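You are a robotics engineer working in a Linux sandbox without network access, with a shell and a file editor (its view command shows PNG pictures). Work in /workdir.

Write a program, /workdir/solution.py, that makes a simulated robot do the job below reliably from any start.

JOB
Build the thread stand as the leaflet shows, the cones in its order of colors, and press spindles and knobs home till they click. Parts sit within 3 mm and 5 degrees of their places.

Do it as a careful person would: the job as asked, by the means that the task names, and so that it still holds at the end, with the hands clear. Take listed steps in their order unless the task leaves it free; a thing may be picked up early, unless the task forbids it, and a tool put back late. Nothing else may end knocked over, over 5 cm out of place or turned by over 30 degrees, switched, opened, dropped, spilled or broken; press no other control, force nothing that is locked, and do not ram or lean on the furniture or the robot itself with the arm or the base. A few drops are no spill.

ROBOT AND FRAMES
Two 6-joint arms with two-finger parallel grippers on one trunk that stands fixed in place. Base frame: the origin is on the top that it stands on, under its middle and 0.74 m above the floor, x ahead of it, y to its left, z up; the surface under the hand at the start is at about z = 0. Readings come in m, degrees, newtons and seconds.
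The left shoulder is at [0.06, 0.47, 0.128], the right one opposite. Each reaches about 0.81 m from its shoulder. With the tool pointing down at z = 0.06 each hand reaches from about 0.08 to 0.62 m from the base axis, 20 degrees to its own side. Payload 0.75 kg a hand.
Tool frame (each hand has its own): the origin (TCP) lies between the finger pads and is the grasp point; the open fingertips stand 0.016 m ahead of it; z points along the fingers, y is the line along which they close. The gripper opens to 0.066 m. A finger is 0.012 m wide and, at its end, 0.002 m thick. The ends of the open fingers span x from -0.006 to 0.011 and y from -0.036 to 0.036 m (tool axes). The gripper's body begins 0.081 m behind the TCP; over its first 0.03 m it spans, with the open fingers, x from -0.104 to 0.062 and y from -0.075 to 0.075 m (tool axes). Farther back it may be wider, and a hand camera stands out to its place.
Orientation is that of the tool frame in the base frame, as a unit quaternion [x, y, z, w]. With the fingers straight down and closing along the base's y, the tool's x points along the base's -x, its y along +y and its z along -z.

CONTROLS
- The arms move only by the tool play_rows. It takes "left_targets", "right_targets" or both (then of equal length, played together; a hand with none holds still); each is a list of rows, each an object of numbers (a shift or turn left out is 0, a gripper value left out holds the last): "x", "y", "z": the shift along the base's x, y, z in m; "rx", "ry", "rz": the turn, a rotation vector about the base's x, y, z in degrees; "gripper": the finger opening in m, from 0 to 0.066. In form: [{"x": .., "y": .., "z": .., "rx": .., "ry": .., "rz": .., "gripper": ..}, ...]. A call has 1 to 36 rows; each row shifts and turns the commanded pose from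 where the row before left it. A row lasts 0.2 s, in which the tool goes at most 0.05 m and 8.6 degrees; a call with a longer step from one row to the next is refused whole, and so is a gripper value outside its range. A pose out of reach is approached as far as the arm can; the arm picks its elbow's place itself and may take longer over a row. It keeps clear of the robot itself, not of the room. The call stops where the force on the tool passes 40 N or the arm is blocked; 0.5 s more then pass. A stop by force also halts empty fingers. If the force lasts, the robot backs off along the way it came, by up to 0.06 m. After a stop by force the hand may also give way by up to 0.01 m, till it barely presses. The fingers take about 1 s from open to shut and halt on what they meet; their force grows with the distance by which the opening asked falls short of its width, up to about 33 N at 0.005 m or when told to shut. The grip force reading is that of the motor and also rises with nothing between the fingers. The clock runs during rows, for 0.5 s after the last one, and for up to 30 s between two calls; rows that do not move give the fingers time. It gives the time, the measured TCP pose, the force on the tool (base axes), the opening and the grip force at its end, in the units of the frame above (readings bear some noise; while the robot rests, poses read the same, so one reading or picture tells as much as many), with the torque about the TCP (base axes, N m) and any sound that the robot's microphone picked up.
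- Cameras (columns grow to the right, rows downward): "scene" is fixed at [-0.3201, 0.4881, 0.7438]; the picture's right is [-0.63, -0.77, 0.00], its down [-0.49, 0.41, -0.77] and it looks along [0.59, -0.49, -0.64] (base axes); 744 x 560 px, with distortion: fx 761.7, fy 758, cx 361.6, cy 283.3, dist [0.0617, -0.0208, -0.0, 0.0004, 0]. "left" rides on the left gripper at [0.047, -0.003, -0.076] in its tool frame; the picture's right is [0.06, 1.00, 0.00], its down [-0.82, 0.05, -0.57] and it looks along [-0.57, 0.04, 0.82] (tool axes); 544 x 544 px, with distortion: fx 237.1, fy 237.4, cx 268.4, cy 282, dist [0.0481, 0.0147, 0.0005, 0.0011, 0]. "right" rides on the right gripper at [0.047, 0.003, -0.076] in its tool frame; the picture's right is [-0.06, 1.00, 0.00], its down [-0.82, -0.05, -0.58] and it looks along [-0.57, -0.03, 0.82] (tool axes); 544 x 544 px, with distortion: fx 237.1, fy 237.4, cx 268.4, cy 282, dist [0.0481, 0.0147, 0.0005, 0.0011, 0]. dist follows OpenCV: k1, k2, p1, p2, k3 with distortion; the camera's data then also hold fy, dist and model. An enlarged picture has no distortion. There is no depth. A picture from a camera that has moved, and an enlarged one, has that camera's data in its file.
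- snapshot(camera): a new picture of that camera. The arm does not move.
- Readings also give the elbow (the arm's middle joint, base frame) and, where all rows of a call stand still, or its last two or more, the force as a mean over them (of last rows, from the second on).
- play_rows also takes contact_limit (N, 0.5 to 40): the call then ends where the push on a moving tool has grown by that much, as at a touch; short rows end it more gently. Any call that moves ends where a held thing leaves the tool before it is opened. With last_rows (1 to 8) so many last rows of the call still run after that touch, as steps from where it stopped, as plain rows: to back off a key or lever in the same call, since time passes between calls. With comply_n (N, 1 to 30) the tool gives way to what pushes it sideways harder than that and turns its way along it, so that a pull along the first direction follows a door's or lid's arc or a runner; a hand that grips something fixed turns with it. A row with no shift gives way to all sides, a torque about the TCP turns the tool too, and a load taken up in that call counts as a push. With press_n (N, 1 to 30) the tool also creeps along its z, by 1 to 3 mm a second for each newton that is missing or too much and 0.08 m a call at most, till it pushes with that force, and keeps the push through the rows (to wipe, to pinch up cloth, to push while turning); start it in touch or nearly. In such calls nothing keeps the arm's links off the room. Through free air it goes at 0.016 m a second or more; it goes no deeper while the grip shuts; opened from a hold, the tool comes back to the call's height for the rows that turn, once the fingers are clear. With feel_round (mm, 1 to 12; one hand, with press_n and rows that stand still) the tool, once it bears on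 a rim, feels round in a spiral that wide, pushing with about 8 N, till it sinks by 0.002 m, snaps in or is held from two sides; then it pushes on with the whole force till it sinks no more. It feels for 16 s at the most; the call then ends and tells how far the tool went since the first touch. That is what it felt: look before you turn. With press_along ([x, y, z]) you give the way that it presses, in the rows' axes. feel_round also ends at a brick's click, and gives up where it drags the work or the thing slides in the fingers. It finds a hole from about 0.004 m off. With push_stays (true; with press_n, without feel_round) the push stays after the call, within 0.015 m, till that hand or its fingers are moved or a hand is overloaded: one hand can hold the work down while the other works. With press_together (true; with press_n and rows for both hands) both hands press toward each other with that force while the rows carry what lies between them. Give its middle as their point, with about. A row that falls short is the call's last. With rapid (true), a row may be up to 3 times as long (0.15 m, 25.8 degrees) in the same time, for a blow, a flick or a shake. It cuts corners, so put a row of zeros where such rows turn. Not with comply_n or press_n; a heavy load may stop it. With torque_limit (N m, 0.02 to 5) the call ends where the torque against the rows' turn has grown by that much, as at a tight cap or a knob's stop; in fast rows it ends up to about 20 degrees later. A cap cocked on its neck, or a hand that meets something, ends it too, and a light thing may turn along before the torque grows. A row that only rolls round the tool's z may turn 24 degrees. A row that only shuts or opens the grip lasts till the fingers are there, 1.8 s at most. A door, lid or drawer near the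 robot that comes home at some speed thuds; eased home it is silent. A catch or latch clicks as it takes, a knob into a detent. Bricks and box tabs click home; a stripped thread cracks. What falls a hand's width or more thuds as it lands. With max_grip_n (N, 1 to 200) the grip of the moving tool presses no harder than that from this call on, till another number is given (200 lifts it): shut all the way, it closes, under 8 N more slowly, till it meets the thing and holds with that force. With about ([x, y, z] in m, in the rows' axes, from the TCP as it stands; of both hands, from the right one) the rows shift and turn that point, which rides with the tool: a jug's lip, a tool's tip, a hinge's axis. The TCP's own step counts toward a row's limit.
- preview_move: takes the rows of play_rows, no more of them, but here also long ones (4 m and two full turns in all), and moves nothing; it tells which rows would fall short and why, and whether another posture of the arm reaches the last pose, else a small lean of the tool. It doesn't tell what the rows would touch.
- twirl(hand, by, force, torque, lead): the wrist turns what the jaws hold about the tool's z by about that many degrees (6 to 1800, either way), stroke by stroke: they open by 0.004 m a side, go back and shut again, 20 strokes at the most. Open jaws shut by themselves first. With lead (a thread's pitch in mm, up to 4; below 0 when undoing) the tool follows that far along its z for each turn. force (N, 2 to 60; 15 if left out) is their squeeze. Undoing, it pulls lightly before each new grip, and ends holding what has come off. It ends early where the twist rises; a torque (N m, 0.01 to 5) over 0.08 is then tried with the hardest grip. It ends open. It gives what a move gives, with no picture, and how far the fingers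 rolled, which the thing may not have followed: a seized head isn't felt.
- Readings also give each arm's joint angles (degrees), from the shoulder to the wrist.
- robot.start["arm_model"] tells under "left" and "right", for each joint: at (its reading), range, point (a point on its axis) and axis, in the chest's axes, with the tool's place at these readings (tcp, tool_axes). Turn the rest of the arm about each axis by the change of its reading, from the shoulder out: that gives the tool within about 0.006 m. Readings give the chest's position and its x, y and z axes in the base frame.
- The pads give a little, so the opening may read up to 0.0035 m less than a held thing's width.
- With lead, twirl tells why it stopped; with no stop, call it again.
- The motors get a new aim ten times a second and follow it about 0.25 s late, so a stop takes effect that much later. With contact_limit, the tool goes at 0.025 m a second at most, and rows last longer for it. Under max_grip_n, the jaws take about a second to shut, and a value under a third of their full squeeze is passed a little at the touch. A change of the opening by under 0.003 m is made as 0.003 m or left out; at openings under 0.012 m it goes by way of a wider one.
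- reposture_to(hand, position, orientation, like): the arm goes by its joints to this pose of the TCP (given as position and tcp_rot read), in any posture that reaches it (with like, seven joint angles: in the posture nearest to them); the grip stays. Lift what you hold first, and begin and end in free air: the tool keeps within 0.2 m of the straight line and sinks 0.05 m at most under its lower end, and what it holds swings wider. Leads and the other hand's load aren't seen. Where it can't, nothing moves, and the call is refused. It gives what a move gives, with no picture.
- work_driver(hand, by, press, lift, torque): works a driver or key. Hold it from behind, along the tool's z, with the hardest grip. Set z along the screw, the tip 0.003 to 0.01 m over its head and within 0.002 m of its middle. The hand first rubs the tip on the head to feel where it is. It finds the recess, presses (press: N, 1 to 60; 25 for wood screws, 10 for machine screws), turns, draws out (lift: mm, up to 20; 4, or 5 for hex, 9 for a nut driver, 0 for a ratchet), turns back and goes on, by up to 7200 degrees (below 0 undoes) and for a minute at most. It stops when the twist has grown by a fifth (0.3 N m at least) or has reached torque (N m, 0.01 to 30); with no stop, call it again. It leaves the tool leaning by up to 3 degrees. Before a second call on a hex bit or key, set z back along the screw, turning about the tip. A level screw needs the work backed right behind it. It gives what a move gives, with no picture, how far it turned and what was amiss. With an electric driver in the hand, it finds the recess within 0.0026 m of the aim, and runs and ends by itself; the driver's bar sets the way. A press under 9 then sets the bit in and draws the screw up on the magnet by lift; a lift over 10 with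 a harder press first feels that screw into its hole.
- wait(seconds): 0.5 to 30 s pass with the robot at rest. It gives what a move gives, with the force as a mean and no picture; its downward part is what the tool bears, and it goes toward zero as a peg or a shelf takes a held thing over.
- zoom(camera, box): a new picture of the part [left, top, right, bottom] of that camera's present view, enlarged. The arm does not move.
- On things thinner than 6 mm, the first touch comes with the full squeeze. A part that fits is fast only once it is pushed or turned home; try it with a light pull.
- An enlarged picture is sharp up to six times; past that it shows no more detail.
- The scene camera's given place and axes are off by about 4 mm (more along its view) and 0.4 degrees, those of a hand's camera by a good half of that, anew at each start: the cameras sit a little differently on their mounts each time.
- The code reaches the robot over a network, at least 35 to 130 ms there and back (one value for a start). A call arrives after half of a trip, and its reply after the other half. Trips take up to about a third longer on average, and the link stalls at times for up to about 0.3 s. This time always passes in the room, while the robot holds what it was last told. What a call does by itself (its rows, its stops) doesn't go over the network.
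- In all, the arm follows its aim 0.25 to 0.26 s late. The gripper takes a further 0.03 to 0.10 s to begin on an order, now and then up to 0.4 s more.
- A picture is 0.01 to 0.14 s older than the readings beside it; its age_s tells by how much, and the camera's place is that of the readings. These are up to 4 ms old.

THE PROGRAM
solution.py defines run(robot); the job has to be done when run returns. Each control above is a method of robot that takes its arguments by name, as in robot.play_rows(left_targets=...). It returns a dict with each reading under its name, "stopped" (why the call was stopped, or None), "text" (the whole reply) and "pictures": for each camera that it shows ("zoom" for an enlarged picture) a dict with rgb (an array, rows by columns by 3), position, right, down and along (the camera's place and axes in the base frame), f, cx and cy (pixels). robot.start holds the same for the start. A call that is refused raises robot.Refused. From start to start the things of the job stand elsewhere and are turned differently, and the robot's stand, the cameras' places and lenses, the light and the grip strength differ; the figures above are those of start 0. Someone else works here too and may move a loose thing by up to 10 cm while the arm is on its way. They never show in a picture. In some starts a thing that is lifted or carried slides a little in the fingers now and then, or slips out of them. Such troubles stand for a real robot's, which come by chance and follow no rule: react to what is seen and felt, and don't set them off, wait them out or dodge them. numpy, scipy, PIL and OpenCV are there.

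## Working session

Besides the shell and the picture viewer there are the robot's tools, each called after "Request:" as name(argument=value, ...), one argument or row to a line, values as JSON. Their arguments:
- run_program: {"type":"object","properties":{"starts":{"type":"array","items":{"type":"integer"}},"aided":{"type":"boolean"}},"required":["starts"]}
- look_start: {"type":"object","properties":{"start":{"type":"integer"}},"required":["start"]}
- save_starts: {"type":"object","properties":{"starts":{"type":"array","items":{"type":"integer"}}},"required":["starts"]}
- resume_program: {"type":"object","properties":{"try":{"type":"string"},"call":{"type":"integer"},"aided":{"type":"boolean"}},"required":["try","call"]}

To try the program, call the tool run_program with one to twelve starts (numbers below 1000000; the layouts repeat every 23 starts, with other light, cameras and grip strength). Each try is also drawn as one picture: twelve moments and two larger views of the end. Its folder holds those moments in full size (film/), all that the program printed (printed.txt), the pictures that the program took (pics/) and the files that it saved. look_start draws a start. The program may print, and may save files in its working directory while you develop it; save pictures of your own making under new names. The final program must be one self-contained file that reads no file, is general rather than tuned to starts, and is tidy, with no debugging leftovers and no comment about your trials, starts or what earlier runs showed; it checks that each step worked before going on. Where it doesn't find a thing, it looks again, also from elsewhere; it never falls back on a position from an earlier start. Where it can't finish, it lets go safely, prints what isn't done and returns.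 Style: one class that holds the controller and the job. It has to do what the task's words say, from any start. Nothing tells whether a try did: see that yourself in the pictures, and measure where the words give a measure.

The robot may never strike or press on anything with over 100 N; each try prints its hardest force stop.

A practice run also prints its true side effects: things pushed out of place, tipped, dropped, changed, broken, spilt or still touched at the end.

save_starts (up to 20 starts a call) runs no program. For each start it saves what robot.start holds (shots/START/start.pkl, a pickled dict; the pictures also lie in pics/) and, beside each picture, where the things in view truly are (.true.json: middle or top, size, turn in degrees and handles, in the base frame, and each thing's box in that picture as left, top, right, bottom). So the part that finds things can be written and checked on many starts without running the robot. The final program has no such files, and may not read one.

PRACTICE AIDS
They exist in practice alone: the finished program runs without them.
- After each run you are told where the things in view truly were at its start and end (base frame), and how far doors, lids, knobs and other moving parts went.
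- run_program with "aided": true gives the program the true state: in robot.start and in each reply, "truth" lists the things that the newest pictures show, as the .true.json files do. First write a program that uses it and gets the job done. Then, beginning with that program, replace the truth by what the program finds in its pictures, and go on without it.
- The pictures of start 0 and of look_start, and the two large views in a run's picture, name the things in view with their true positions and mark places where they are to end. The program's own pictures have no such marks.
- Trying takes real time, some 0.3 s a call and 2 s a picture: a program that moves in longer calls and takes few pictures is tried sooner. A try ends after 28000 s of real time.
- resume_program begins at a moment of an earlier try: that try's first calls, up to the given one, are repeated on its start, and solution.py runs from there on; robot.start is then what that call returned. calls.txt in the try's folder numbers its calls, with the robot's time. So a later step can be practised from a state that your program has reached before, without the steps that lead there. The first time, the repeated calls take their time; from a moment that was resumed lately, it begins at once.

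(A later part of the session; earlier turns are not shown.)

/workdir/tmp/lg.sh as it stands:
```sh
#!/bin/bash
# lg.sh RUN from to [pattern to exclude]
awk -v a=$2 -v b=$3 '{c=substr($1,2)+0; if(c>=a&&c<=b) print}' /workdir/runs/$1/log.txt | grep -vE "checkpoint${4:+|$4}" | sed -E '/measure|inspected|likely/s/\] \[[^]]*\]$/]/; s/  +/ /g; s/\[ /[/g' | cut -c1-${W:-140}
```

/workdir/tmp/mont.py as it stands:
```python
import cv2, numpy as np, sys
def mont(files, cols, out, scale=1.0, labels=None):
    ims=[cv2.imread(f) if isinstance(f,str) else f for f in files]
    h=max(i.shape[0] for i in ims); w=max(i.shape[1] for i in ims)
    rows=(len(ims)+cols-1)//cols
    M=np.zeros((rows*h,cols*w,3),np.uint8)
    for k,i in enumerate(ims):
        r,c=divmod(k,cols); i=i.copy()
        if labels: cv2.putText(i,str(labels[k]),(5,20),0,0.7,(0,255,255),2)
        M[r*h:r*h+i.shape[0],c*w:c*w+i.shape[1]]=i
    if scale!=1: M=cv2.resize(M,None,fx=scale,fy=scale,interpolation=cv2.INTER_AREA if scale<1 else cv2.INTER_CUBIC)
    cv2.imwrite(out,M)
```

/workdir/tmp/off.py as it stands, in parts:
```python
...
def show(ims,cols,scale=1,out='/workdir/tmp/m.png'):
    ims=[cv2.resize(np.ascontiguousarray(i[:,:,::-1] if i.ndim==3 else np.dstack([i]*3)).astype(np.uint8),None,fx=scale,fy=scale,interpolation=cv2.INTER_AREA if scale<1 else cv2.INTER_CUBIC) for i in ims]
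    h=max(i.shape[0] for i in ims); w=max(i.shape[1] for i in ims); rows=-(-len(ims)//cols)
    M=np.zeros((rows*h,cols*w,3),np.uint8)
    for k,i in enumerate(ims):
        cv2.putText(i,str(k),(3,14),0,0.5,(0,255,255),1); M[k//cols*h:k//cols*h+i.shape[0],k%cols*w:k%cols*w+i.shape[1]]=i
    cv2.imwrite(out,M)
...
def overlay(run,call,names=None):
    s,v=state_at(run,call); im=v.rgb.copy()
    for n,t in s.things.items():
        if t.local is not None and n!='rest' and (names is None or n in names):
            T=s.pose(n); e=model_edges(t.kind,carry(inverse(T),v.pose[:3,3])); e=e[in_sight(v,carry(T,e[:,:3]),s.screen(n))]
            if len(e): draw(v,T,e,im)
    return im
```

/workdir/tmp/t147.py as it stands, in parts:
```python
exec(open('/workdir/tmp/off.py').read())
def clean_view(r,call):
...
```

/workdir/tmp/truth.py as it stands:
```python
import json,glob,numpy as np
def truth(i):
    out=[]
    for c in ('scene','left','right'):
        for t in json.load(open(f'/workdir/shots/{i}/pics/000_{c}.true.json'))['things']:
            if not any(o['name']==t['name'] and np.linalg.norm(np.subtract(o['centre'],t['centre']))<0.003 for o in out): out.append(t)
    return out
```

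Request:
run_program(
  starts=[157,158,159,160,161,162,163,164,165,166,167,168],
)

```text
start 157: the program ran to its end; ended at 1440 s after 865 calls; force stops 0; side effects: none; picture: runs/071_start157/film.png
truly, at the start (base frame, m): thread stand base middle [0.131, 0.05, 0.011], turned 89.0 degrees; felt pad middle [0.076, -0.258, 0.005], turned 23.0 degrees; embroidery cone middle [0.28, 0.19, 0.035], turned 12.0 degrees; felt pad middle [0.349, -0.12, 0.005], turned -83.0 degrees; embroidery cone middle [0.352, 0.325, 0.035], turned -163.0 degrees; embroidery cone middle [0.274, -0.272, 0.035], turned -155.0 degrees; felt pad middle [0.436, -0.283, 0.005], turned -10.0 degrees; embroidery cone middle [0.292, -0.027, 0.035], turned -112.0 degrees; thread guide bar middle [0.4, 0.086, 0.017], turned -92.0 degrees; guide post middle [0.274, 0.428, 0.091], turned -105.0 degrees; guide post middle [0.251, 0.341, 0.091], turned -105.0 degrees; spindle middle [0.232, 0.439, 0.053], turned -105.0 degrees; spindle middle [0.22, 0.396, 0.053], turned -105.0 degrees; spindle middle [0.208, 0.352, 0.053], turned -105.0 degrees; spindle middle [0.263, 0.384, 0.053], turned -105.0 degrees; post knob middle [0.368, -0.207, 0.01], turned -3.0 degrees
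truly, at the end (base frame, m): thread stand base middle [0.131, 0.05, 0.011], turned 89.0 degrees; felt pad middle [0.126, 0.082, 0.026], turned -125.0 degrees; embroidery cone middle [0.28, 0.19, 0.035], turned 12.0 degrees; felt pad middle [0.126, 0.143, 0.026], turned 173.0 degrees; embroidery cone middle [0.352, 0.325, 0.035], turned -163.0 degrees; felt pad middle [0.082, -0.037, 0.021], turned 77.0 degrees; embroidery cone middle [0.274, -0.272, 0.035], turned -155.0 degrees; felt pad middle [0.125, 0.019, 0.026], turned 46.0 degrees; embroidery cone middle [0.292, -0.027, 0.035], turned -112.0 degrees; thread guide bar middle [0.4, 0.086, 0.017], turned -92.0 degrees; guide post middle [0.273, 0.427, 0.091], turned -105.0 degrees; guide post middle [0.249, 0.34, 0.091], turned -105.0 degrees; spindle middle [0.125, 0.019, 0.054], turned -177.0 degrees; spindle middle [0.125, 0.081, 0.054], turned -178.0 degrees; spindle middle [0.124, -0.043, 0.054], turned -178.0 degrees; spindle middle [0.126, 0.143, 0.054], turned 132.0 degrees
Trying again: the pad 4 did not go in.
Trying again: the pad 4 did not go in.
Trying again: the pad 4 did not go in.
Trying again: the pad 4 is not seen at its seat.
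Trying again: no pad can be taken.
Trying again: no pad can be taken.
Trying again: no pad can be taken.
Trying again: no pad can be taken.
Trying again: no pad can be taken.
Trying again: no pad can be taken.
Trying again: no pad can be taken.
Trying again: no pad can be taken.
Trying again: no pad can be taken.
Trying again: no pad can be taken.
Trying again: no pad can be taken.
Trying again: no pad can be taken.
Trying again: no pad can be taken.
Trying again: no pad can be taken.
Trying again: no pad can be taken.
Trying again: no pad can be taken.
Trying again: no pad can be taken.
Trying again: no pad can be taken.
Trying again: no pad can be taken.
Trying again: no pad can be taken.

GAVE UP: [('fit', 'pad', 1), ('fit', 'cone', 1)] calls 865 cpu 233

start 158: the program ran to its end; ended at 1173 s after 722 calls; force stops 0; side effects: none; picture: runs/071_start158/film.png
truly, at the start (base frame, m): thread stand base middle [0.143, 0.034, 0.011], turned -85.0 degrees; felt pad middle [0.364, -0.32, 0.005], turned 82.0 degrees; embroidery cone middle [0.28, -0.054, 0.035], turned -143.0 degrees; felt pad middle [0.064, -0.322, 0.005], turned 175.0 degrees; embroidery cone middle [0.261, 0.106, 0.035], turned -113.0 degrees; felt pad middle [0.254, -0.174, 0.005], turned -172.0 degrees; embroidery cone middle [0.364, -0.126, 0.035], turned -123.0 degrees; felt pad middle [0.272, -0.332, 0.005], turned 115.0 degrees; embroidery cone middle [0.338, 0.133, 0.035], turned 179.0 degrees; thread guide bar middle [0.434, -0.076, 0.017], turned -91.0 degrees; guide post middle [0.302, 0.335, 0.091], turned -104.0 degrees; guide post middle [0.281, 0.247, 0.091], turned -104.0 degrees; spindle middle [0.259, 0.345, 0.053], turned -104.0 degrees;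 spindle middle [0.249, 0.301, 0.053], turned -104.0 degrees; spindle middle [0.238, 0.257, 0.053], turned -104.0 degrees; spindle middle [0.291, 0.291, 0.053], turned -104.0 degrees
truly, at the end (base frame, m): thread stand base middle [0.143, 0.034, 0.011], turned -85.0 degrees; felt pad middle [0.146, 0.065, 0.026], turned 9.0 degrees; embroidery cone middle [0.142, 0.126, 0.066], turned -145.0 degrees; felt pad middle [0.157, -0.059, 0.026], turned 176.0 degrees; embroidery cone middle [0.147, 0.065, 0.066], turned -137.0 degrees; felt pad middle [0.141, 0.126, 0.026], turned 44.0 degrees; embroidery cone middle [0.153, 0.003, 0.066], turned -64.0 degrees; felt pad middle [0.152, 0.003, 0.026], turned 137.0 degrees; embroidery cone middle [0.158, -0.059, 0.066], turned 118.0 degrees; thread guide bar middle [0.149, 0.034, 0.161], turned -85.0 degrees; guide post middle [0.136, 0.181, 0.092], turned -153.0 degrees; guide post middle [0.162, -0.114, 0.092], turned -140.0 degrees; spindle middle [0.157, -0.058, 0.054], turned -159.0 degrees; spindle middle [0.146, 0.065, 0.054], turned -172.0 degrees; spindle middle [0.152, 0.003, 0.054], turned -170.0 degrees; spindle middle [0.141, 0.127, 0.054], turned -105.0 degrees
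Trying again: the knob 2 is not seen where it was.

finished calls 722 cpu 109

start 159: the program ran to its end; ended at 1108 s after 704 calls; force stops 0; side effects: none; picture: runs/071_start159/film.png
truly, at the start (base frame, m): thread stand base middle [0.304, -0.022, 0.011], turned -90.0 degrees; felt pad middle [0.138, -0.24, 0.005], turned 99.0 degrees; embroidery cone middle [0.078, 0.112, 0.035], turned 91.0 degrees; felt pad middle [0.405, -0.148, 0.005], turned -4.0 degrees; embroidery cone middle [0.302, 0.203, 0.035], turned -27.0 degrees; felt pad middle [0.255, -0.286, 0.005], turned -98.0 degrees; embroidery cone middle [0.434, -0.232, 0.035], turned -170.0 degrees; felt pad middle [0.363, -0.324, 0.005], turned 89.0 degrees; embroidery cone middle [0.39, 0.254, 0.035], turned 143.0 degrees; thread guide bar middle [0.466, 0.035, 0.017], turned -89.0 degrees; guide post middle [0.253, 0.381, 0.091], turned -100.0 degrees; guide post middle [0.238, 0.292, 0.091], turned -100.0 degrees; spindle middle [0.21, 0.388, 0.053], turned -100.0 degrees; spindle middle [0.202, 0.343, 0.053], turned -100.0 degrees; spindle middle [0.195, 0.299, 0.053], turned -100.0 degrees; spindle middle [0.245, 0.336, 0.053], turned -100.0 degrees
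truly, at the end (base frame, m): thread stand base middle [0.304, -0.022, 0.011], turned -90.0 degrees; felt pad middle [0.31, 0.009, 0.026], turned -42.0 degrees; embroidery cone middle [0.31, 0.071, 0.066], turned 121.0 degrees; felt pad middle [0.31, -0.116, 0.026], turned 84.0 degrees; embroidery cone middle [0.31, 0.008, 0.066], turned -44.0 degrees; felt pad middle [0.31, -0.053, 0.026], turned -91.0 degrees; embroidery cone middle [0.311, -0.053, 0.066], turned -117.0 degrees; felt pad middle [0.31, 0.071, 0.026], turned -25.0 degrees; embroidery cone middle [0.311, -0.114, 0.066], turned 54.0 degrees; thread guide bar middle [0.31, -0.022, 0.161], turned -90.0 degrees; guide post middle [0.309, 0.126, 0.092], turned -130.0 degrees; guide post middle [0.311, -0.17, 0.092], turned 170.0 degrees; spindle middle [0.31, -0.053, 0.054], turned -123.0 degrees; spindle middle [0.31, 0.009, 0.054], turned -148.0 degrees; spindle middle [0.31, -0.115, 0.054], turned 166.0 degrees; spindle middle [0.31, 0.071, 0.054], turned -90.0 degrees

finished calls 704 cpu 104

start 160: the program ran to its end; ended at 1092 s after 701 calls; force stops 1, the hardest at 46 N; side effects: none; picture: runs/071_start160/film.png
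truly, at the start (base frame, m): thread stand base middle [0.196, 0.039, 0.011], turned 117.0 degrees; felt pad middle [0.286, -0.424, 0.005], turned 7.0 degrees; embroidery cone middle [0.379, 0.067, 0.035], turned 136.0 degrees; felt pad middle [0.129, -0.297, 0.005], turned 38.0 degrees; embroidery cone middle [0.406, 0.279, 0.035], turned 120.0 degrees; felt pad middle [0.297, -0.34, 0.005], turned -60.0 degrees; embroidery cone middle [0.094, -0.174, 0.035], turned 75.0 degrees; felt pad middle [0.426, -0.211, 0.005], turned -119.0 degrees; embroidery cone middle [0.122, 0.309, 0.035], turned -76.0 degrees; thread guide bar middle [0.454, 0.001, 0.017], turned -88.0 degrees; guide post middle [0.299, 0.354, 0.091], turned -73.0 degrees; guide post middle [0.326, 0.268, 0.091], turned -73.0 degrees; spindle middle [0.257, 0.34, 0.053], turned -73.0 degrees; spindle middle [0.27, 0.297, 0.053], turned -73.0 degrees; spindle middle [0.284, 0.254, 0.053], turned -73.0 degrees; spindle middle [0.312, 0.311, 0.053], turned -73.0 degrees
truly, at the end (base frame, m): thread stand base middle [0.196, 0.039, 0.011], turned 117.0 degrees; felt pad middle [0.177, 0.063, 0.026], turned -50.0 degrees; embroidery cone middle [0.233, -0.047, 0.066], turned 109.0 degrees; felt pad middle [0.232, -0.047, 0.026], turned 94.0 degrees; embroidery cone middle [0.204, 0.009, 0.066], turned 105.0 degrees; felt pad middle [0.148, 0.119, 0.026], turned -157.0 degrees; embroidery cone middle [0.177, 0.064, 0.066], turned 83.0 degrees; felt pad middle [0.204, 0.008, 0.026], turned -24.0 degrees; embroidery cone middle [0.149, 0.119, 0.066], turned -77.0 degrees; thread guide bar middle [0.19, 0.036, 0.161], turned -63.0 degrees; guide post middle [0.124, 0.168, 0.092], turned -124.0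 degrees; guide post middle [0.258, -0.096, 0.092], turned -112.0 degrees; spindle middle [0.232, -0.047, 0.054], turned -124.0 degrees; spindle middle [0.176, 0.064, 0.054], turned 15.0 degrees; spindle middle [0.204, 0.008, 0.054], turned -163.0 degrees; spindle middle [0.148, 0.119, 0.054], turned -105.0 degrees
Trying again: the right hand met something (stopped in row 3 (right hand): the force on the tool passed its limit at 46 N (the readings are from after the stop); the commanded pose is now the measured one).
[340 562s] STOPPED stopped in row 3 (right hand): the force on the too
finished calls 701 cpu 99

start 161: the program ran to its end; ended at 1095 s after 742 calls; force stops 0; side effects: none; picture: runs/071_start161/film.png
truly, at the start (base frame, m): thread stand base middle [0.269, 0.007, 0.011], turned -92.0 degrees; felt pad middle [0.379, -0.1, 0.005], turned 95.0 degrees; embroidery cone middle [0.373, 0.015, 0.035], turned 2.0 degrees; felt pad middle [0.424, -0.404, 0.005], turned -24.0 degrees; embroidery cone middle [0.104, 0.11, 0.035], turned 20.0 degrees; felt pad middle [0.418, -0.273, 0.005], turned 145.0 degrees; embroidery cone middle [0.393, -0.185, 0.035], turned -100.0 degrees; felt pad middle [0.02, -0.132, 0.005], turned 139.0 degrees; embroidery cone middle [0.255, -0.258, 0.035], turned 167.0 degrees; thread guide bar middle [0.449, 0.023, 0.017], turned -87.0 degrees; guide post middle [0.281, 0.314, 0.091], turned -117.0 degrees; guide post middle [0.241, 0.233, 0.091], turned -117.0 degrees; spindle middle [0.242, 0.334, 0.053], turned -117.0 degrees; spindle middle [0.222, 0.293, 0.053], turned -117.0 degrees; spindle middle [0.202, 0.253, 0.053], turned -117.0 degrees; spindle middle [0.261, 0.274, 0.053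], turned -117.0 degrees
truly, at the end (base frame, m): thread stand base middle [0.269, 0.007, 0.011], turned -92.0 degrees; felt pad middle [0.272, -0.087, 0.026], turned 100.0 degrees; embroidery cone middle [0.278, 0.099, 0.066], turned 5.0 degrees; felt pad middle [0.276, 0.038, 0.026], turned -101.0 degrees; embroidery cone middle [0.275, 0.037, 0.066], turned 37.0 degrees; felt pad middle [0.275, -0.025, 0.026], turned 127.0 degrees; embroidery cone middle [0.274, -0.025, 0.066], turned -72.0 degrees; felt pad middle [0.279, 0.1, 0.026], turned -159.0 degrees; embroidery cone middle [0.273, -0.087, 0.066], turned -178.0 degrees; thread guide bar middle [0.275, 0.006, 0.161], turned -92.0 degrees; guide post middle [0.28, 0.154, 0.092], turned -137.0 degrees; guide post middle [0.271, -0.141, 0.092], turned 173.0 degrees; spindle middle [0.272, -0.086, 0.054], turned -131.0 degrees; spindle middle [0.276, 0.038, 0.054], turned -149.0 degrees; spindle middle [0.274, -0.024, 0.054], turned -162.0 degrees; spindle middle [0.278, 0.1, 0.054], turned -85.0 degrees
Trying again: the pad 3 did not go in.
Trying again: the pad 3 did not go in.

finished calls 742 cpu 119

start 162: the program ran to its end; ended at 1146 s after 718 calls; force stops 0; side effects: none; picture: runs/071_start162/film.png
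truly, at the start (base frame, m): thread stand base middle [0.262, -0.024, 0.011], turned -87.0 degrees; felt pad middle [0.4, -0.06, 0.005], turned 110.0 degrees; embroidery cone middle [0.328, -0.312, 0.035], turned 16.0 degrees; embroidery cone middle [0.309, 0.249, 0.035], turned -86.0 degrees; felt pad middle [0.445, -0.171, 0.005], turned -73.0 degrees; embroidery cone middle [0.141, -0.249, 0.035], turned -74.0 degrees; felt pad middle [0.425, -0.431, 0.005], turned 124.0 degrees; embroidery cone middle [0.122, 0.136, 0.035], turned -126.0 degrees; thread guide bar middle [0.473, 0.059, 0.017], turned -86.0 degrees; guide post middle [0.227, 0.373, 0.091], turned -85.0 degrees; guide post middle [0.235, 0.283, 0.091], turned -85.0 degrees; spindle middle [0.183, 0.369, 0.053], turned -85.0 degrees; spindle middle [0.187, 0.324, 0.053], turned -85.0 degrees; spindle middle [0.191, 0.28, 0.053], turned -85.0 degrees; spindle middle [0.231, 0.328, 0.053], turned -85.0 degrees; post knob middle [0.125, -0.169, 0.01], turned 94.0 degrees
truly, at the end (base frame, m): thread stand base middle [0.262, -0.024, 0.011], turned -87.0 degrees; felt pad middle [0.264, 0.069, 0.026], turned 102.0 degrees; embroidery cone middle [0.262, 0.069, 0.066], turned 48.0 degrees; felt pad middle [0.272, -0.117, 0.026], turned 53.0 degrees; embroidery cone middle [0.267, 0.008, 0.066], turned -138.0 degrees; felt pad middle [0.267, 0.008, 0.026], turned 22.0 degrees; embroidery cone middle [0.269, -0.054, 0.066], turned -78.0 degrees; felt pad middle [0.269, -0.055, 0.026], turned 165.0 degrees; embroidery cone middle [0.273, -0.116, 0.066], turned -154.0 degrees; thread guide bar middle [0.268, -0.024, 0.161], turned -87.0 degrees; guide post middle [0.261, 0.124, 0.092], turned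 -124.0 degrees; guide post middle [0.275, -0.172, 0.092], turned -148.0 degrees; spindle middle [0.269, -0.055, 0.054], turned -151.0 degrees; spindle middle [0.266, 0.007, 0.054], turned -161.0 degrees; spindle middle [0.273, -0.117, 0.054], turned 158.0 degrees; spindle middle [0.263, 0.069, 0.054], turned -32.0 degrees

finished calls 718 cpu 99

start 163: the program ran to its end; ended at 1189 s after 755 calls; force stops 0; side effects: none; picture: runs/071_start163/film.png
truly, at the start (base frame, m): thread stand base middle [0.296, -0.018, 0.011], turned -89.0 degrees; felt pad middle [0.382, -0.292, 0.005], turned 57.0 degrees; embroidery cone middle [0.507, -0.227, 0.035], turned 78.0 degrees; felt pad middle [0.082, -0.218, 0.005], turned 67.0 degrees; embroidery cone middle [0.123, 0.105, 0.035], turned -98.0 degrees; felt pad middle [0.198, -0.353, 0.005], turned 115.0 degrees; embroidery cone middle [0.387, 0.191, 0.035], turned 109.0 degrees; felt pad middle [0.27, -0.433, 0.005], turned -153.0 degrees; embroidery cone middle [0.396, 0.303, 0.035], turned 81.0 degrees; thread guide bar middle [0.466, -0.022, 0.017], turned -92.0 degrees; guide post middle [0.319, 0.344, 0.091], turned -116.0 degrees; guide post middle [0.279, 0.263, 0.091], turned -116.0 degrees; spindle middle [0.279, 0.363, 0.053], turned -116.0 degrees; spindle middle [0.259, 0.323, 0.053], turned -116.0 degrees; spindle middle [0.239, 0.283, 0.053], turned -116.0 degrees; spindle middle [0.299, 0.303, 0.053], turned -116.0 degrees
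truly, at the end (base frame, m): thread stand base middle [0.296, -0.018, 0.011], turned -89.0 degrees; felt pad middle [0.3, 0.076, 0.026], turned -71.0 degrees; embroidery cone middle [0.301, 0.076, 0.066], turned 122.0 degrees; felt pad middle [0.302, 0.014, 0.026], turned -69.0 degrees; embroidery cone middle [0.302, 0.013, 0.066], turned -78.0 degrees; felt pad middle [0.304, -0.111, 0.026], turned 132.0 degrees; embroidery cone middle [0.303, -0.048, 0.066], turned 79.0 degrees; felt pad middle [0.303, -0.048, 0.026], turned -111.0 degrees; embroidery cone middle [0.303, -0.11, 0.066], turned 135.0 degrees; thread guide bar middle [0.302, -0.017, 0.161], turned -89.0 degrees; guide post middle [0.305, -0.166, 0.092], turned -146.0 degrees; guide post middle [0.299, 0.131, 0.092], turned -123.0 degrees; spindle middle [0.304, -0.11, 0.054], turned -123.0 degrees; post knob middle [0.305, -0.165, 0.175], turned -130.0 degrees; post knob middle [0.299, 0.13, 0.175], turned 39.0 degrees; parts block middle [0.28, 0.312, 0.012], turned -117.0 degrees

finished calls 755 cpu 98

start 164: the program ran to its end; ended at 1106 s after 698 calls; force stops 0; side effects: none; picture: runs/071_start164/film.png
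truly, at the start (base frame, m): thread stand base middle [0.224, -0.05, 0.011], turned -90.0 degrees; felt pad middle [0.169, -0.354, 0.005], turned 22.0 degrees; embroidery cone middle [0.238, 0.196, 0.035], turned -63.0 degrees; felt pad middle [0.313, -0.292, 0.005], turned 52.0 degrees; embroidery cone middle [0.287, 0.268, 0.035], turned 165.0 degrees; felt pad middle [0.45, -0.412, 0.005], turned 57.0 degrees; embroidery cone middle [0.336, -0.103, 0.035], turned 165.0 degrees; felt pad middle [0.445, -0.325, 0.005], turned 121.0 degrees; embroidery cone middle [0.032, -0.091, 0.035], turned -20.0 degrees; thread guide bar middle [0.408, -0.001, 0.017], turned -97.0 degrees; guide post middle [0.127, 0.312, 0.091], turned -71.0 degrees; guide post middle [0.156, 0.227, 0.091], turned -71.0 degrees; spindle middle [0.085, 0.298, 0.053], turned -71.0 degrees; spindle middle [0.1, 0.255, 0.053], turned -71.0 degrees; spindle middle [0.114, 0.213, 0.053], turned -71.0 degrees; spindle middle [0.141, 0.269, 0.053], turned -71.0 degrees
truly, at the end (base frame, m): thread stand base middle [0.224, -0.05, 0.011], turned -90.0 degrees; felt pad middle [0.23, -0.143, 0.026], turned 59.0 degrees; embroidery cone middle [0.231, 0.044, 0.066], turned -67.0 degrees; felt pad middle [0.231, 0.042, 0.026], turned -39.0 degrees; embroidery cone middle [0.231, -0.02, 0.066], turned 135.0 degrees; felt pad middle [0.23, -0.082, 0.026], turned 99.0 degrees; embroidery cone middle [0.229, -0.082, 0.066], turned -178.0 degrees; felt pad middle [0.23, -0.019, 0.026], turned 161.0 degrees; embroidery cone middle [0.229, -0.144, 0.066], turned -39.0 degrees; thread guide bar middle [0.23, -0.05, 0.161], turned -90.0 degrees; guide post middle [0.23, 0.098, 0.092], turned -65.0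 degrees; guide post middle [0.23, -0.198, 0.092], turned -6.0 degrees; spindle middle [0.23, -0.081, 0.054], turned -131.0 degrees; spindle middle [0.23, -0.019, 0.054], turned 102.0 degrees; spindle middle [0.23, -0.143, 0.054], turned 157.0 degrees; spindle middle [0.23, 0.043, 0.054], turned -110.0 degrees
Trying again: the spindle 1 did not go in.

finished calls 698 cpu 107

start 165: the program ran to its end; ended at 1135 s after 699 calls; force stops 0; side effects: none; picture: runs/071_start165/film.png
truly, at the start (base frame, m): thread stand base middle [0.218, -0.045, 0.011], turned -91.0 degrees; felt pad middle [0.347, -0.198, 0.005], turned -61.0 degrees; embroidery cone middle [0.578, -0.285, 0.035], turned 26.0 degrees; embroidery cone middle [0.381, 0.09, 0.035], turned -100.0 degrees; felt pad middle [0.261, -0.271, 0.005], turned 56.0 degrees; embroidery cone middle [0.458, -0.337, 0.035], turned -175.0 degrees; felt pad middle [0.28, -0.359, 0.005], turned -99.0 degrees; embroidery cone middle [0.338, 0.19, 0.035], turned -140.0 degrees; thread guide bar middle [0.462, 0.023, 0.017], turned -97.0 degrees; guide post middle [0.25, 0.288, 0.091], turned -92.0 degrees; guide post middle [0.247, 0.198, 0.091], turned -92.0 degrees; spindle middle [0.206, 0.289, 0.053], turned -92.0 degrees; spindle middle [0.204, 0.244, 0.053], turned -92.0 degrees; spindle middle [0.203, 0.199, 0.053], turned -92.0 degrees; spindle middle [0.248, 0.243, 0.053], turned -92.0 degrees; post knob middle [0.418, -0.188, 0.01], turned 114.0 degrees
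truly, at the end (base frame, m): thread stand base middle [0.218, -0.045, 0.011], turned -91.0 degrees; felt pad middle [0.225, -0.013, 0.026], turned -53.0 degrees; embroidery cone middle [0.224, 0.049, 0.066], turned 90.0 degrees; felt pad middle [0.223, -0.137, 0.026], turned 120.0 degrees; embroidery cone middle [0.225, -0.013, 0.066], turned -119.0 degrees; embroidery cone middle [0.223, -0.075, 0.066], turned -134.0 degrees; felt pad middle [0.225, 0.049, 0.026], turned 166.0 degrees; embroidery cone middle [0.223, -0.137, 0.066], turned -112.0 degrees; thread guide bar middle [0.224, -0.045, 0.161], turned -91.0 degrees; guide post middle [0.226, 0.103, 0.092], turned -112.0 degrees; guide post middle [0.222, -0.193, 0.092], turned -25.0 degrees; spindle middle [0.223, -0.138, 0.054], turned -130.0 degrees; spindle middle [0.223, -0.076, 0.054], turned -125.0 degrees; spindle middle [0.224, -0.014, 0.054], turned -164.0 degrees; spindle middle [0.225, 0.048, 0.054], turned -36.0 degrees; post knob middle [0.222, -0.193, 0.175], turned 167.0 degrees

finished calls 699 cpu 112

start 166: the program ran to its end; ended at 1050 s after 654 calls; force stops 0; side effects: none; picture: runs/071_start166/film.png
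truly, at the start (base frame, m): thread stand base middle [0.131, 0.048, 0.011], turned 81.0 degrees; felt pad middle [0.476, -0.26, 0.005], turned 148.0 degrees; embroidery cone middle [0.331, -0.104, 0.035], turned -105.0 degrees; felt pad middle [0.457, -0.121, 0.005], turned 127.0 degrees; embroidery cone middle [0.357, 0.12, 0.035], turned 33.0 degrees; felt pad middle [0.33, -0.02, 0.005], turned 99.0 degrees; embroidery cone middle [0.313, 0.217, 0.035], turned -75.0 degrees; felt pad middle [0.29, -0.324, 0.005], turned 25.0 degrees; embroidery cone middle [0.305, -0.211, 0.035], turned -7.0 degrees; thread guide bar middle [0.475, 0.029, 0.017], turned -92.0 degrees; guide post middle [0.247, 0.394, 0.091], turned -68.0 degrees; guide post middle [0.281, 0.31, 0.091], turned -68.0 degrees; spindle middle [0.206, 0.377, 0.053], turned -68.0 degrees; spindle middle [0.223, 0.335, 0.053], turned -68.0 degrees; spindle middle [0.24, 0.294, 0.053], turned -68.0 degrees; spindle middle [0.264, 0.352, 0.053], turned -68.0 degrees
truly, at the end (base frame, m): thread stand base middle [0.131, 0.048, 0.011], turned 81.0 degrees; felt pad middle [0.12, 0.018, 0.026], turned -164.0 degrees; embroidery cone middle [0.111, -0.044, 0.066], turned -70.0 degrees; felt pad middle [0.111, -0.044, 0.026], turned -152.0 degrees; embroidery cone middle [0.121, 0.017, 0.066], turned 6.0 degrees; felt pad middle [0.139, 0.141, 0.026], turned 85.0 degrees; embroidery cone middle [0.13, 0.08, 0.066], turned -103.0 degrees; felt pad middle [0.129, 0.078, 0.026], turned -149.0 degrees; embroidery cone middle [0.139, 0.14, 0.066], turned 63.0 degrees; thread guide bar middle [0.125, 0.048, 0.161], turned -99.0 degrees; guide post middle [0.147, 0.195, 0.092], turned -119.0 degrees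; guide post middle [0.102, -0.098, 0.092], turned -119.0 degrees; spindle middle [0.111, -0.043, 0.054], turned -168.0 degrees; spindle middle [0.129, 0.079, 0.054], turned 8.0 degrees; spindle middle [0.12, 0.018, 0.054], turned -175.0 degrees; spindle middle [0.139, 0.14, 0.054], turned -101.0 degrees

finished calls 654 cpu 97

start 167: the program ran to its end; ended at 1441 s after 849 calls; force stops 0; side effects: none; picture: runs/071_start167/film.png
truly, at the start (base frame, m): thread stand base middle [0.249, 0.077, 0.011], turned 101.0 degrees; felt pad middle [0.501, -0.204, 0.005], turned -115.0 degrees; embroidery cone middle [0.271, -0.345, 0.035], turned 35.0 degrees; felt pad middle [0.36, -0.181, 0.005], turned -172.0 degrees; embroidery cone middle [0.366, 0.324, 0.035], turned 143.0 degrees; felt pad middle [0.102, -0.211, 0.005], turned 19.0 degrees; embroidery cone middle [0.18, -0.229, 0.035], turned 100.0 degrees; felt pad middle [0.167, -0.352, 0.005], turned -96.0 degrees; embroidery cone middle [0.36, 0.184, 0.035], turned 2.0 degrees; thread guide bar middle [0.415, 0.05, 0.017], turned -90.0 degrees; guide post middle [0.114, 0.306, 0.091], turned -89.0 degrees; guide post middle [0.115, 0.216, 0.091], turned -89.0 degrees; spindle middle [0.07, 0.305, 0.053], turned -89.0 degrees; spindle middle [0.07, 0.26, 0.053], turned -89.0 degrees; spindle middle [0.071, 0.215, 0.053], turned -89.0 degrees; spindle middle [0.114, 0.261, 0.053], turned -89.0 degrees
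truly, at the end (base frame, m): thread stand base middle [0.249, 0.077, 0.011], turned 101.0 degrees; felt pad middle [0.249, 0.045, 0.026], turned 106.0 degrees; embroidery cone middle [0.261, -0.015, 0.066], turned 64.0 degrees; felt pad middle [0.225, 0.167, 0.026], turned -117.0 degrees; embroidery cone middle [0.249, 0.045, 0.066], turned 100.0 degrees; felt pad middle [0.237, 0.107, 0.026], turned 25.0 degrees; embroidery cone middle [0.236, 0.105, 0.066], turned 175.0 degrees; felt pad middle [0.26, -0.015, 0.026], turned -102.0 degrees; embroidery cone middle [0.224, 0.166, 0.066], turned -5.0 degrees; thread guide bar middle [0.243, 0.076, 0.161], turned -79.0 degrees; guide post middle [0.214, 0.221, 0.092], turned -71.0 degrees; guide post middle [0.271, -0.069, 0.092], turned -83.0 degrees; spindle middle [0.26, -0.015, 0.054], turned -151.0 degrees; spindle middle [0.237, 0.106, 0.054], turned 24.0 degrees; spindle middle [0.249, 0.045, 0.054], turned -12.0 degrees; spindle middle [0.225, 0.167, 0.054], turned -91.0 degrees

finished calls 849 cpu 182

start 168: the program ran to its end; ended at 1094 s after 727 calls; force stops 0; side effects: none; picture: runs/071_start168/film.png
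truly, at the start (base frame, m): thread stand base middle [0.291, 0.007, 0.011], turned -90.0 degrees; felt pad middle [0.362, -0.373, 0.005], turned -107.0 degrees; embroidery cone middle [0.36, 0.234, 0.035], turned 42.0 degrees; felt pad middle [0.237, -0.401, 0.005], turned 87.0 degrees; embroidery cone middle [0.125, -0.076, 0.035], turned -173.0 degrees; felt pad middle [0.154, -0.151, 0.005], turned -91.0 degrees; embroidery cone middle [0.521, -0.311, 0.035], turned 13.0 degrees; felt pad middle [0.302, -0.268, 0.005], turned 96.0 degrees; embroidery cone middle [0.449, -0.211, 0.035], turned 179.0 degrees; thread guide bar middle [0.465, 0.082, 0.017], turned -94.0 degrees; guide post middle [0.193, 0.276, 0.091], turned -123.0 degrees; guide post middle [0.144, 0.2, 0.091], turned -123.0 degrees; spindle middle [0.156, 0.3, 0.053], turned -123.0 degrees; spindle middle [0.131, 0.262, 0.053], turned -123.0 degrees; spindle middle [0.107, 0.224, 0.053], turned -123.0 degrees; spindle middle [0.168, 0.238, 0.053], turned -123.0 degrees
truly, at the end (base frame, m): thread stand base middle [0.291, 0.007, 0.011], turned -90.0 degrees; felt pad middle [0.297, -0.023, 0.026], turned -77.0 degrees; embroidery cone middle [0.296, 0.1, 0.066], turned 12.0 degrees; felt pad middle [0.297, -0.087, 0.026], turned 130.0 degrees; embroidery cone middle [0.296, 0.038, 0.066], turned -155.0 degrees; felt pad middle [0.297, 0.1, 0.026], turned -40.0 degrees; embroidery cone middle [0.298, -0.024, 0.066], turned 56.0 degrees; felt pad middle [0.297, 0.038, 0.026], turned -22.0 degrees; embroidery cone middle [0.297, -0.087, 0.066], turned -102.0 degrees; thread guide bar middle [0.297, 0.007, 0.161], turned -90.0 degrees; guide post middle [0.296, 0.155, 0.092], turned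 -116.0 degrees; guide post middle [0.298, -0.141, 0.092], turned -143.0 degrees; spindle middle [0.297, -0.086, 0.054], turned -121.0 degrees; spindle middle [0.297, 0.038, 0.054], turned -146.0 degrees; spindle middle [0.297, -0.024, 0.054], turned -167.0 degrees; spindle middle [0.297, 0.1, 0.054], turned -88.0 degrees
Trying again: the green cone did not go in.

finished calls 727 cpu 105
```

```bash
cd /workdir; grep -n "mate pad 4" runs/071_start157/log.txt | head -2; n=$(grep -n "pick pad 4" runs/071_start157/log.txt | head -1 | cut -d: -f1); tail -n +$n runs/071_start157/log.txt | grep -v -E "likely|checkpoint" | sed 's/  */ /g' | cut -c1-260 | head -75; echo; W=170 tmp/lg.sh 071_start160 328 352
```

```text
173:[380 646s] mate pad 4 1 cost 0.4 0
182:[403 676s] mate pad 4 1 cost 1.5 0
[363 624s] pick pad 4 right lean 0 cost 0.6 gape 0.064 [ 0. 0. 40.]
[365 630s] measure pad 4 0.76 97 [0.1 0.36 0.12] [ 0.03 -0.06] [0.03 0.05 0.18]
[368 633s] measure pad 4 0.71 89 [-0.34 -0.06 0.05] [ 0.04 -0.08] [0.03 0.05 0.13]
[375 640s] at grasp [-0.39 -0.07 0.39]
[376 642s] stopped stopped in row 1 (right hand): the held thing left the tool; the comma
[378 644s] pinch 44.8 1.0
[378 644s] width 44.8 1.0
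[380 646s] hold pad 4 0.7 78 moved [-1.17 0.16 0.83] [ 0.8 -0.02 0.01] w 44.8
[380 646s] mate pad 4 1 cost 0.4 0
[383 651s] hold pad 4 0.51 57 moved [-0.12 -0.01 0.26] [ 0.34 -0.27 0. ] w 44.8
[384 651s] measure base 0.76 165 [ 0.28 -0.05 0. ] [-0.02 -0.03] [0.06 0.04 0.19]
[384 651s] measure spindle 1 0.59 73 [-0.21 -0.19 0.12] [0.07 0.03] [0.2 0.13 0.34]
[400 670s] hold pad 4 0.33 38 moved [-2.54 -0.64 -4.37] [ 5.14 -0.06 0.34] w 44.8
[400 670s] try [ 0.2 -0.5 2.8] [ 0.3 2.9 -0.4] [-0. 0.7 2.5] [-0.2 -0.7 0. ] [ 0. 0.5 -1.5] [ 0.4 -1.7 -6.4] lag [4.3]
[401 675s] TROUBLE the pad 4 did not go in
[403 676s] hold pad 4 0.32 36 moved [-0.01 -0.02 -0.62] [1.14 0.12 0.14] w 44.6
[403 676s] mate pad 4 1 cost 1.5 0
[406 680s] hold pad 4 0.39 44 moved [-0.54 -0.24 -0.44] [4.32 0.27 0.74] w 44.6
[407 680s] measure base 0.76 164 [-0.08 0.07 -0.22] [-0.01 -0.03] [0.07 0.04 0.19]
[407 680s] measure spindle 1 0.67 83 [-0.24 -0.23 0.11] [ 0.11 -0.01] [0.16 0.08 0.33]
[414 690s] hold pad 4 0.3 34 moved [0.66 0.43 2.36] [2.44 0.23 0.57] w 44.4
[414 690s] try [-0.3 0. 2.4] [ 0.2 -1.6 -1.1] [ 0.8 -1. -3.9] lag [-2.2]
[415 693s] TROUBLE the pad 4 did not go in
[417 695s] hold pad 4 0.34 38 moved [-2.58 0.65 -0.01] [ 2.33 -0.06 0.65] w 44.4
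[417 695s] mate pad 4 1 cost 2.5 0.016
[420 700s] hold pad 4 0.34 38 moved [-0.09 -0.01 0.03] [0.38 0.18 0.12] w 44.4
[421 700s] measure base 0.76 191 [0.12 0.06 0.11] [-0. -0.01] [0.11 0.05 0.23]
[421 700s] measure spindle 1 0.49 26 [-0.05 -0.01 0.01] [-0.15 -0.02] [0.38 0.37 0.38]
[428 709s] hold pad 4 unseen
[428 709s] try [ 0.5 -0.1 2.4] [0.3 0.8 0.8] [ 0.8 -1.3 -2.9] lag inf
[429 713s] TROUBLE the pad 4 did not go in
[431 714s] hold pad 4 0.36 40 moved [ 0.27 0.03 -0.88] [-0.03 0.15 -0. ] w 44.4
[431 714s] mate pad 4 1 cost 2.5 0.008
[435 724s] hold pad 4 0.32 36 moved [-0.07 0.02 1.36] [-1.89 0.15 -0.55] w 44.4
[436 724s] measure base 0.69 132 [ 0.37 0.88 -0.12] [-0.01 -0.05] [0.32 0.05 0.21]
[436 724s] measure spindle 1 0.65 47 [0.04 0.01 0.21] [ 0.14 -0.09] [0.37 0.37 0.34]
[444 736s] hold pad 4 0.31 36 moved [-0.07 -0.32 0.36] [1.07 0.28 0.31] w 44.4
[444 736s] try [0.5 0.4 2.4] [-0.9 0.9 -1.3] [-0.2 -1.3 -6.2] lag [-0.4]
[447 745s] lowered [ 2.69 17.33 21.83] F[ 1.3 3.6 16.8] w44.0 stop=None
[450 748s] measure pad 4 0.09 9 [-0.08 -0.89 -0.3 ] [ 0. -0.01] [0.28 0.11 1.44]
[450 748s] TROUBLE the pad 4 is not seen at its seat
[453 759s] measure base 0.85 302 [-0.73 -1.31 -0.28] [-0.02 -0. ] [0.16 0.04 0.21]
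[454 759s] inspected pad 4 1 0.1 [119.49 -43.3 30.23] [0.12 0.04 0.99]
[455 759s] inspected pad 4 1 0.15 [ 68.59 -39.81 6.86] [0.02 0.03 1. ]
[456 759s] inspected pad 4 1 0.11 [ 85.9 -37.08 46.32] [-0.99 0.11 0.1 ]
[457 759s] inspected pad 4 1 0.18 [ 89.2 -35.28 96.1 ] [-0.97 0.06 -0.24]
[458 759s] inspected pad 4 1 0.25 [ 105.66 -112.18 21.11] [-0.02 -0.95 0.31]
[460 764s] measure base 0.86 260 [-0.02 -0.1 -0.36] [ 0.06 -0.04] [0.16 0.11 0.27]
[461 764s] inspected pad 4 1 0.08 [122.79 -42.44 24.2 ] [-0.22 0.02 0.98]
[462 764s] inspected pad 4 1 0.16 [ 75.94 -38.48 6.32] [ 0.33 -0.01 0.95]
[463 764s] inspected pad 4 1 0.19 [ 71.47 -35.69 39.7 ] [-0.82 0.51 -0.26]
[464 764s] inspected pad 4 1 0.17 [373.3 -43.35 29.19] [0.99 0.09 0.15]
[465 764s] inspected pad 4 1 0.13 [ 65.94 -35.59 65.8 ] [-0.74 0.66 0.13]
[468 775s] measure base 0.8 182 [0.71 0.47 0.23] [ 0.01 -0.01] [0.14 0.06 0.38]
[469 775s] inspected pad 4 1 0.06 [120.23 -42.83 26.96] [0.08 0.01 1. ]
[470 775s] inspected pad 4 1 0.0 [ 77. -36. 5.] [0. 0. 1.]
[471 775s] inspected pad 4 1 0.12 [ 82.64 -47.63 45.03] [ 0.83 -0.38 -0.4 ]
[472 775s] inspected pad 4 1 0.0 [ 84.9 -21.5 26.25] [0.94 0.33 0. ]
[473 775s] inspected pad 4 1 0.53 [ 108.05 -122.5 44.83] [0.01 0.99 0.12]
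[476 781s] inspected pad 4 2 0.29 [ 109.35 -120.14 20.56] [0.03 0.99 0.13]
[478 785s] measure base 0.89 180 [-0.27 -0.85 0.11] [-0.01 0. ] [0.17 0.26 0.58]
[479 785s] inspected pad 4 1 0.12 [122.31 -42.65 27.45] [-0.18 -0. 0.98]
[480 785s] inspected pad 4 1 0.0 [ 80. -33. 5.] [0. 0. 1.]
[481 785s] inspected pad 4 1 0.14 [ 74.94 -38.29 27.5 ] [-0.49 0.86 0.15]
[482 785s] inspected pad 4 1 0.39 [ 78.39 -90.7 34.37] [0.98 0.01 0.21]
[483 785s] inspected pad 4 1 0.39 [ 75.74 -94.08 46.84] [0.98 0.01 0.21]
[486 797s] measure base 0.0 0 [0. 0. 0.] [0. 0.] [3. 3. 0.8]
[487 797s] inspected pad 4 1 0.27 [264.55 -30.54 83.5 ] [-0.11 -0.98 0.14]
[488 797s] inspected pad 4 1 0.39 [377.87 58.43 20.17] [-0.83 0.02 -0.56]
[489 797s] inspected pad 4 1 0.29 [368.39 -39.73 31.48] [-0.83 0.01 -0.56]
[491 802s] measure base 0.83 259 [-0.46 0.79 -0.1 ] [-0.01 0.06] [0.12 0.06 0.21]
[492 802s] inspected pad 4 1 0.23 [119.79 -38.84 27.03] [0.11 0.09 0.99]
[493 802s] inspected pad 4 1 0.0 [ 74. -45. 5.] [0. 0. 1.]
[494 802s] inspected pad 4 1 0.21 [ 84.54 -35.99 21.95] [-0.99 0.13 0.02]
[495 802s] inspected pad 4 1 0.11 [ 69.33 -42.36 18.9 ] [0.53 0.49 0.69]

[328 545s] measure pad 4 0.81 84 [-0.59 -0.38 0.11] [-0.11 -0.11]
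[328 545s] pick pad 3 right lean 0 cost 0.7 gape 0.064 [0. 0. 40.]
[330 551s] measure pad 3 0.38 48 [1.15 1.82 -1.65] [0.02 -0. ]
[333 554s] measure pad 3 0.31 38 [0.08 0.06 -0.6 ] [0.02 0.04]
[340 562s] STOPPED stopped in row 3 (right hand): the force on the tool passed its limit 
[340 562s] TROUBLE the right hand met something (stopped in row 3 (right hand): the force on the tool passed its limit at 46 N (the readings are from after the stop); the
[340 562s] pick pad 3 right lean 0 cost 0.8 gape 0.064 [0. 0. 40.]
[342 565s] measure pad 3 0.86 110 [0.08 -1.39 1.95] [-0.07 0.02]
[345 567s] measure pad 3 0.74 93 [0.57 0.1 0.22] [-0.13 0. ]
[348 570s] at grasp [0.66 0.56 0.36]
[349 572s] stopped stopped in row 1 (right hand): the held thing left the tool; the comma
[351 574s] pinch 43.2 2.3
[351 574s] width 43.2 2.3
```

```bash
cd /workdir && python3 - <<'EOF'
exec(open('/workdir/tmp/off.py').read())
run='071_start157'
ims=[overlay(run,c,['pad 4','spindle 1']) for c in (380,383,384,400,403,406,414,420,428,435,444,450)]
for im,c in zip(ims,(380,383,384,400,403,406,414,420,428,435,444,450)): cv2.putText(im,str(c),(60,30),0,1,(255,255,0),2)
show(ims,4,0.72)
EOF
W=220 tmp/lg.sh 071_start157 495 865 'likely|inspected pad 4 1|measure base' | head -30
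```

```text
[506 820s] inspected pad 4 2 0.24 [78.3 42.88 28.6 ]
[515 830s] inspected pad 4 2 0.0 [170.36 -65.44 25.86]
[542 869s] inspected pad 4 2 0.32 [385.6 58.76 19.18]
[551 888s] inspected pad 4 2 0.22 [386.84 -20.38 26.22]
[566 916s] inspected pad 4 2 0.17 [109. 224.65 30.28]
[575 931s] inspected pad 4 2 0.18 [77.5 181.44 31.96]
[644 1046s] inspected pad 4 2 0.67 [78.19 -37.15 20.72]
[647 1052s] inspected pad 4 3 0.66 [78.17 -37.27 20.72]
[647 1052s] TROUBLE no pad can be taken
[672 1103s] inspected pad 4 2 0.39 [78.07 -37.03 20.04]
[676 1116s] inspected pad 4 3 0.47 [78.48 -37.46 20.64]
[676 1116s] TROUBLE no pad can be taken
[686 1137s] inspected pad 4 2 0.41 [78.53 -36.99 20.27]
[690 1149s] inspected pad 4 3 0.48 [78.58 -37.21 20.58]
[690 1149s] TROUBLE no pad can be taken
[728 1216s] inspected pad 4 2 0.23 [79.04 92.96 22.6 ]
[749 1248s] inspected pad 4 2 0.0 [170.01 -65.29 24.85]
[831 1376s] inspected pad 4 2 0.15 [81.68 199.16 35.83]
[839 1386s] inspected pad 4 2 0.44 [116.35 226.76 25.57]
[842 1393s] inspected pad 4 3 0.29 [113.31 225.54 23.86]
[862 1436s] TROUBLE no pad can be taken
[862 1436s] TROUBLE no pad can be taken
[862 1436s] TROUBLE no pad can be taken
[862 1436s] TROUBLE no pad can be taken
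[862 1436s] TROUBLE no pad can be taken
[862 1436s] TROUBLE no pad can be taken
[862 1436s] TROUBLE no pad can be taken
[862 1436s] TROUBLE no pad can be taken
[862 1436s] TROUBLE no pad can be taken
[862 1436s] TROUBLE no pad can be taken
```

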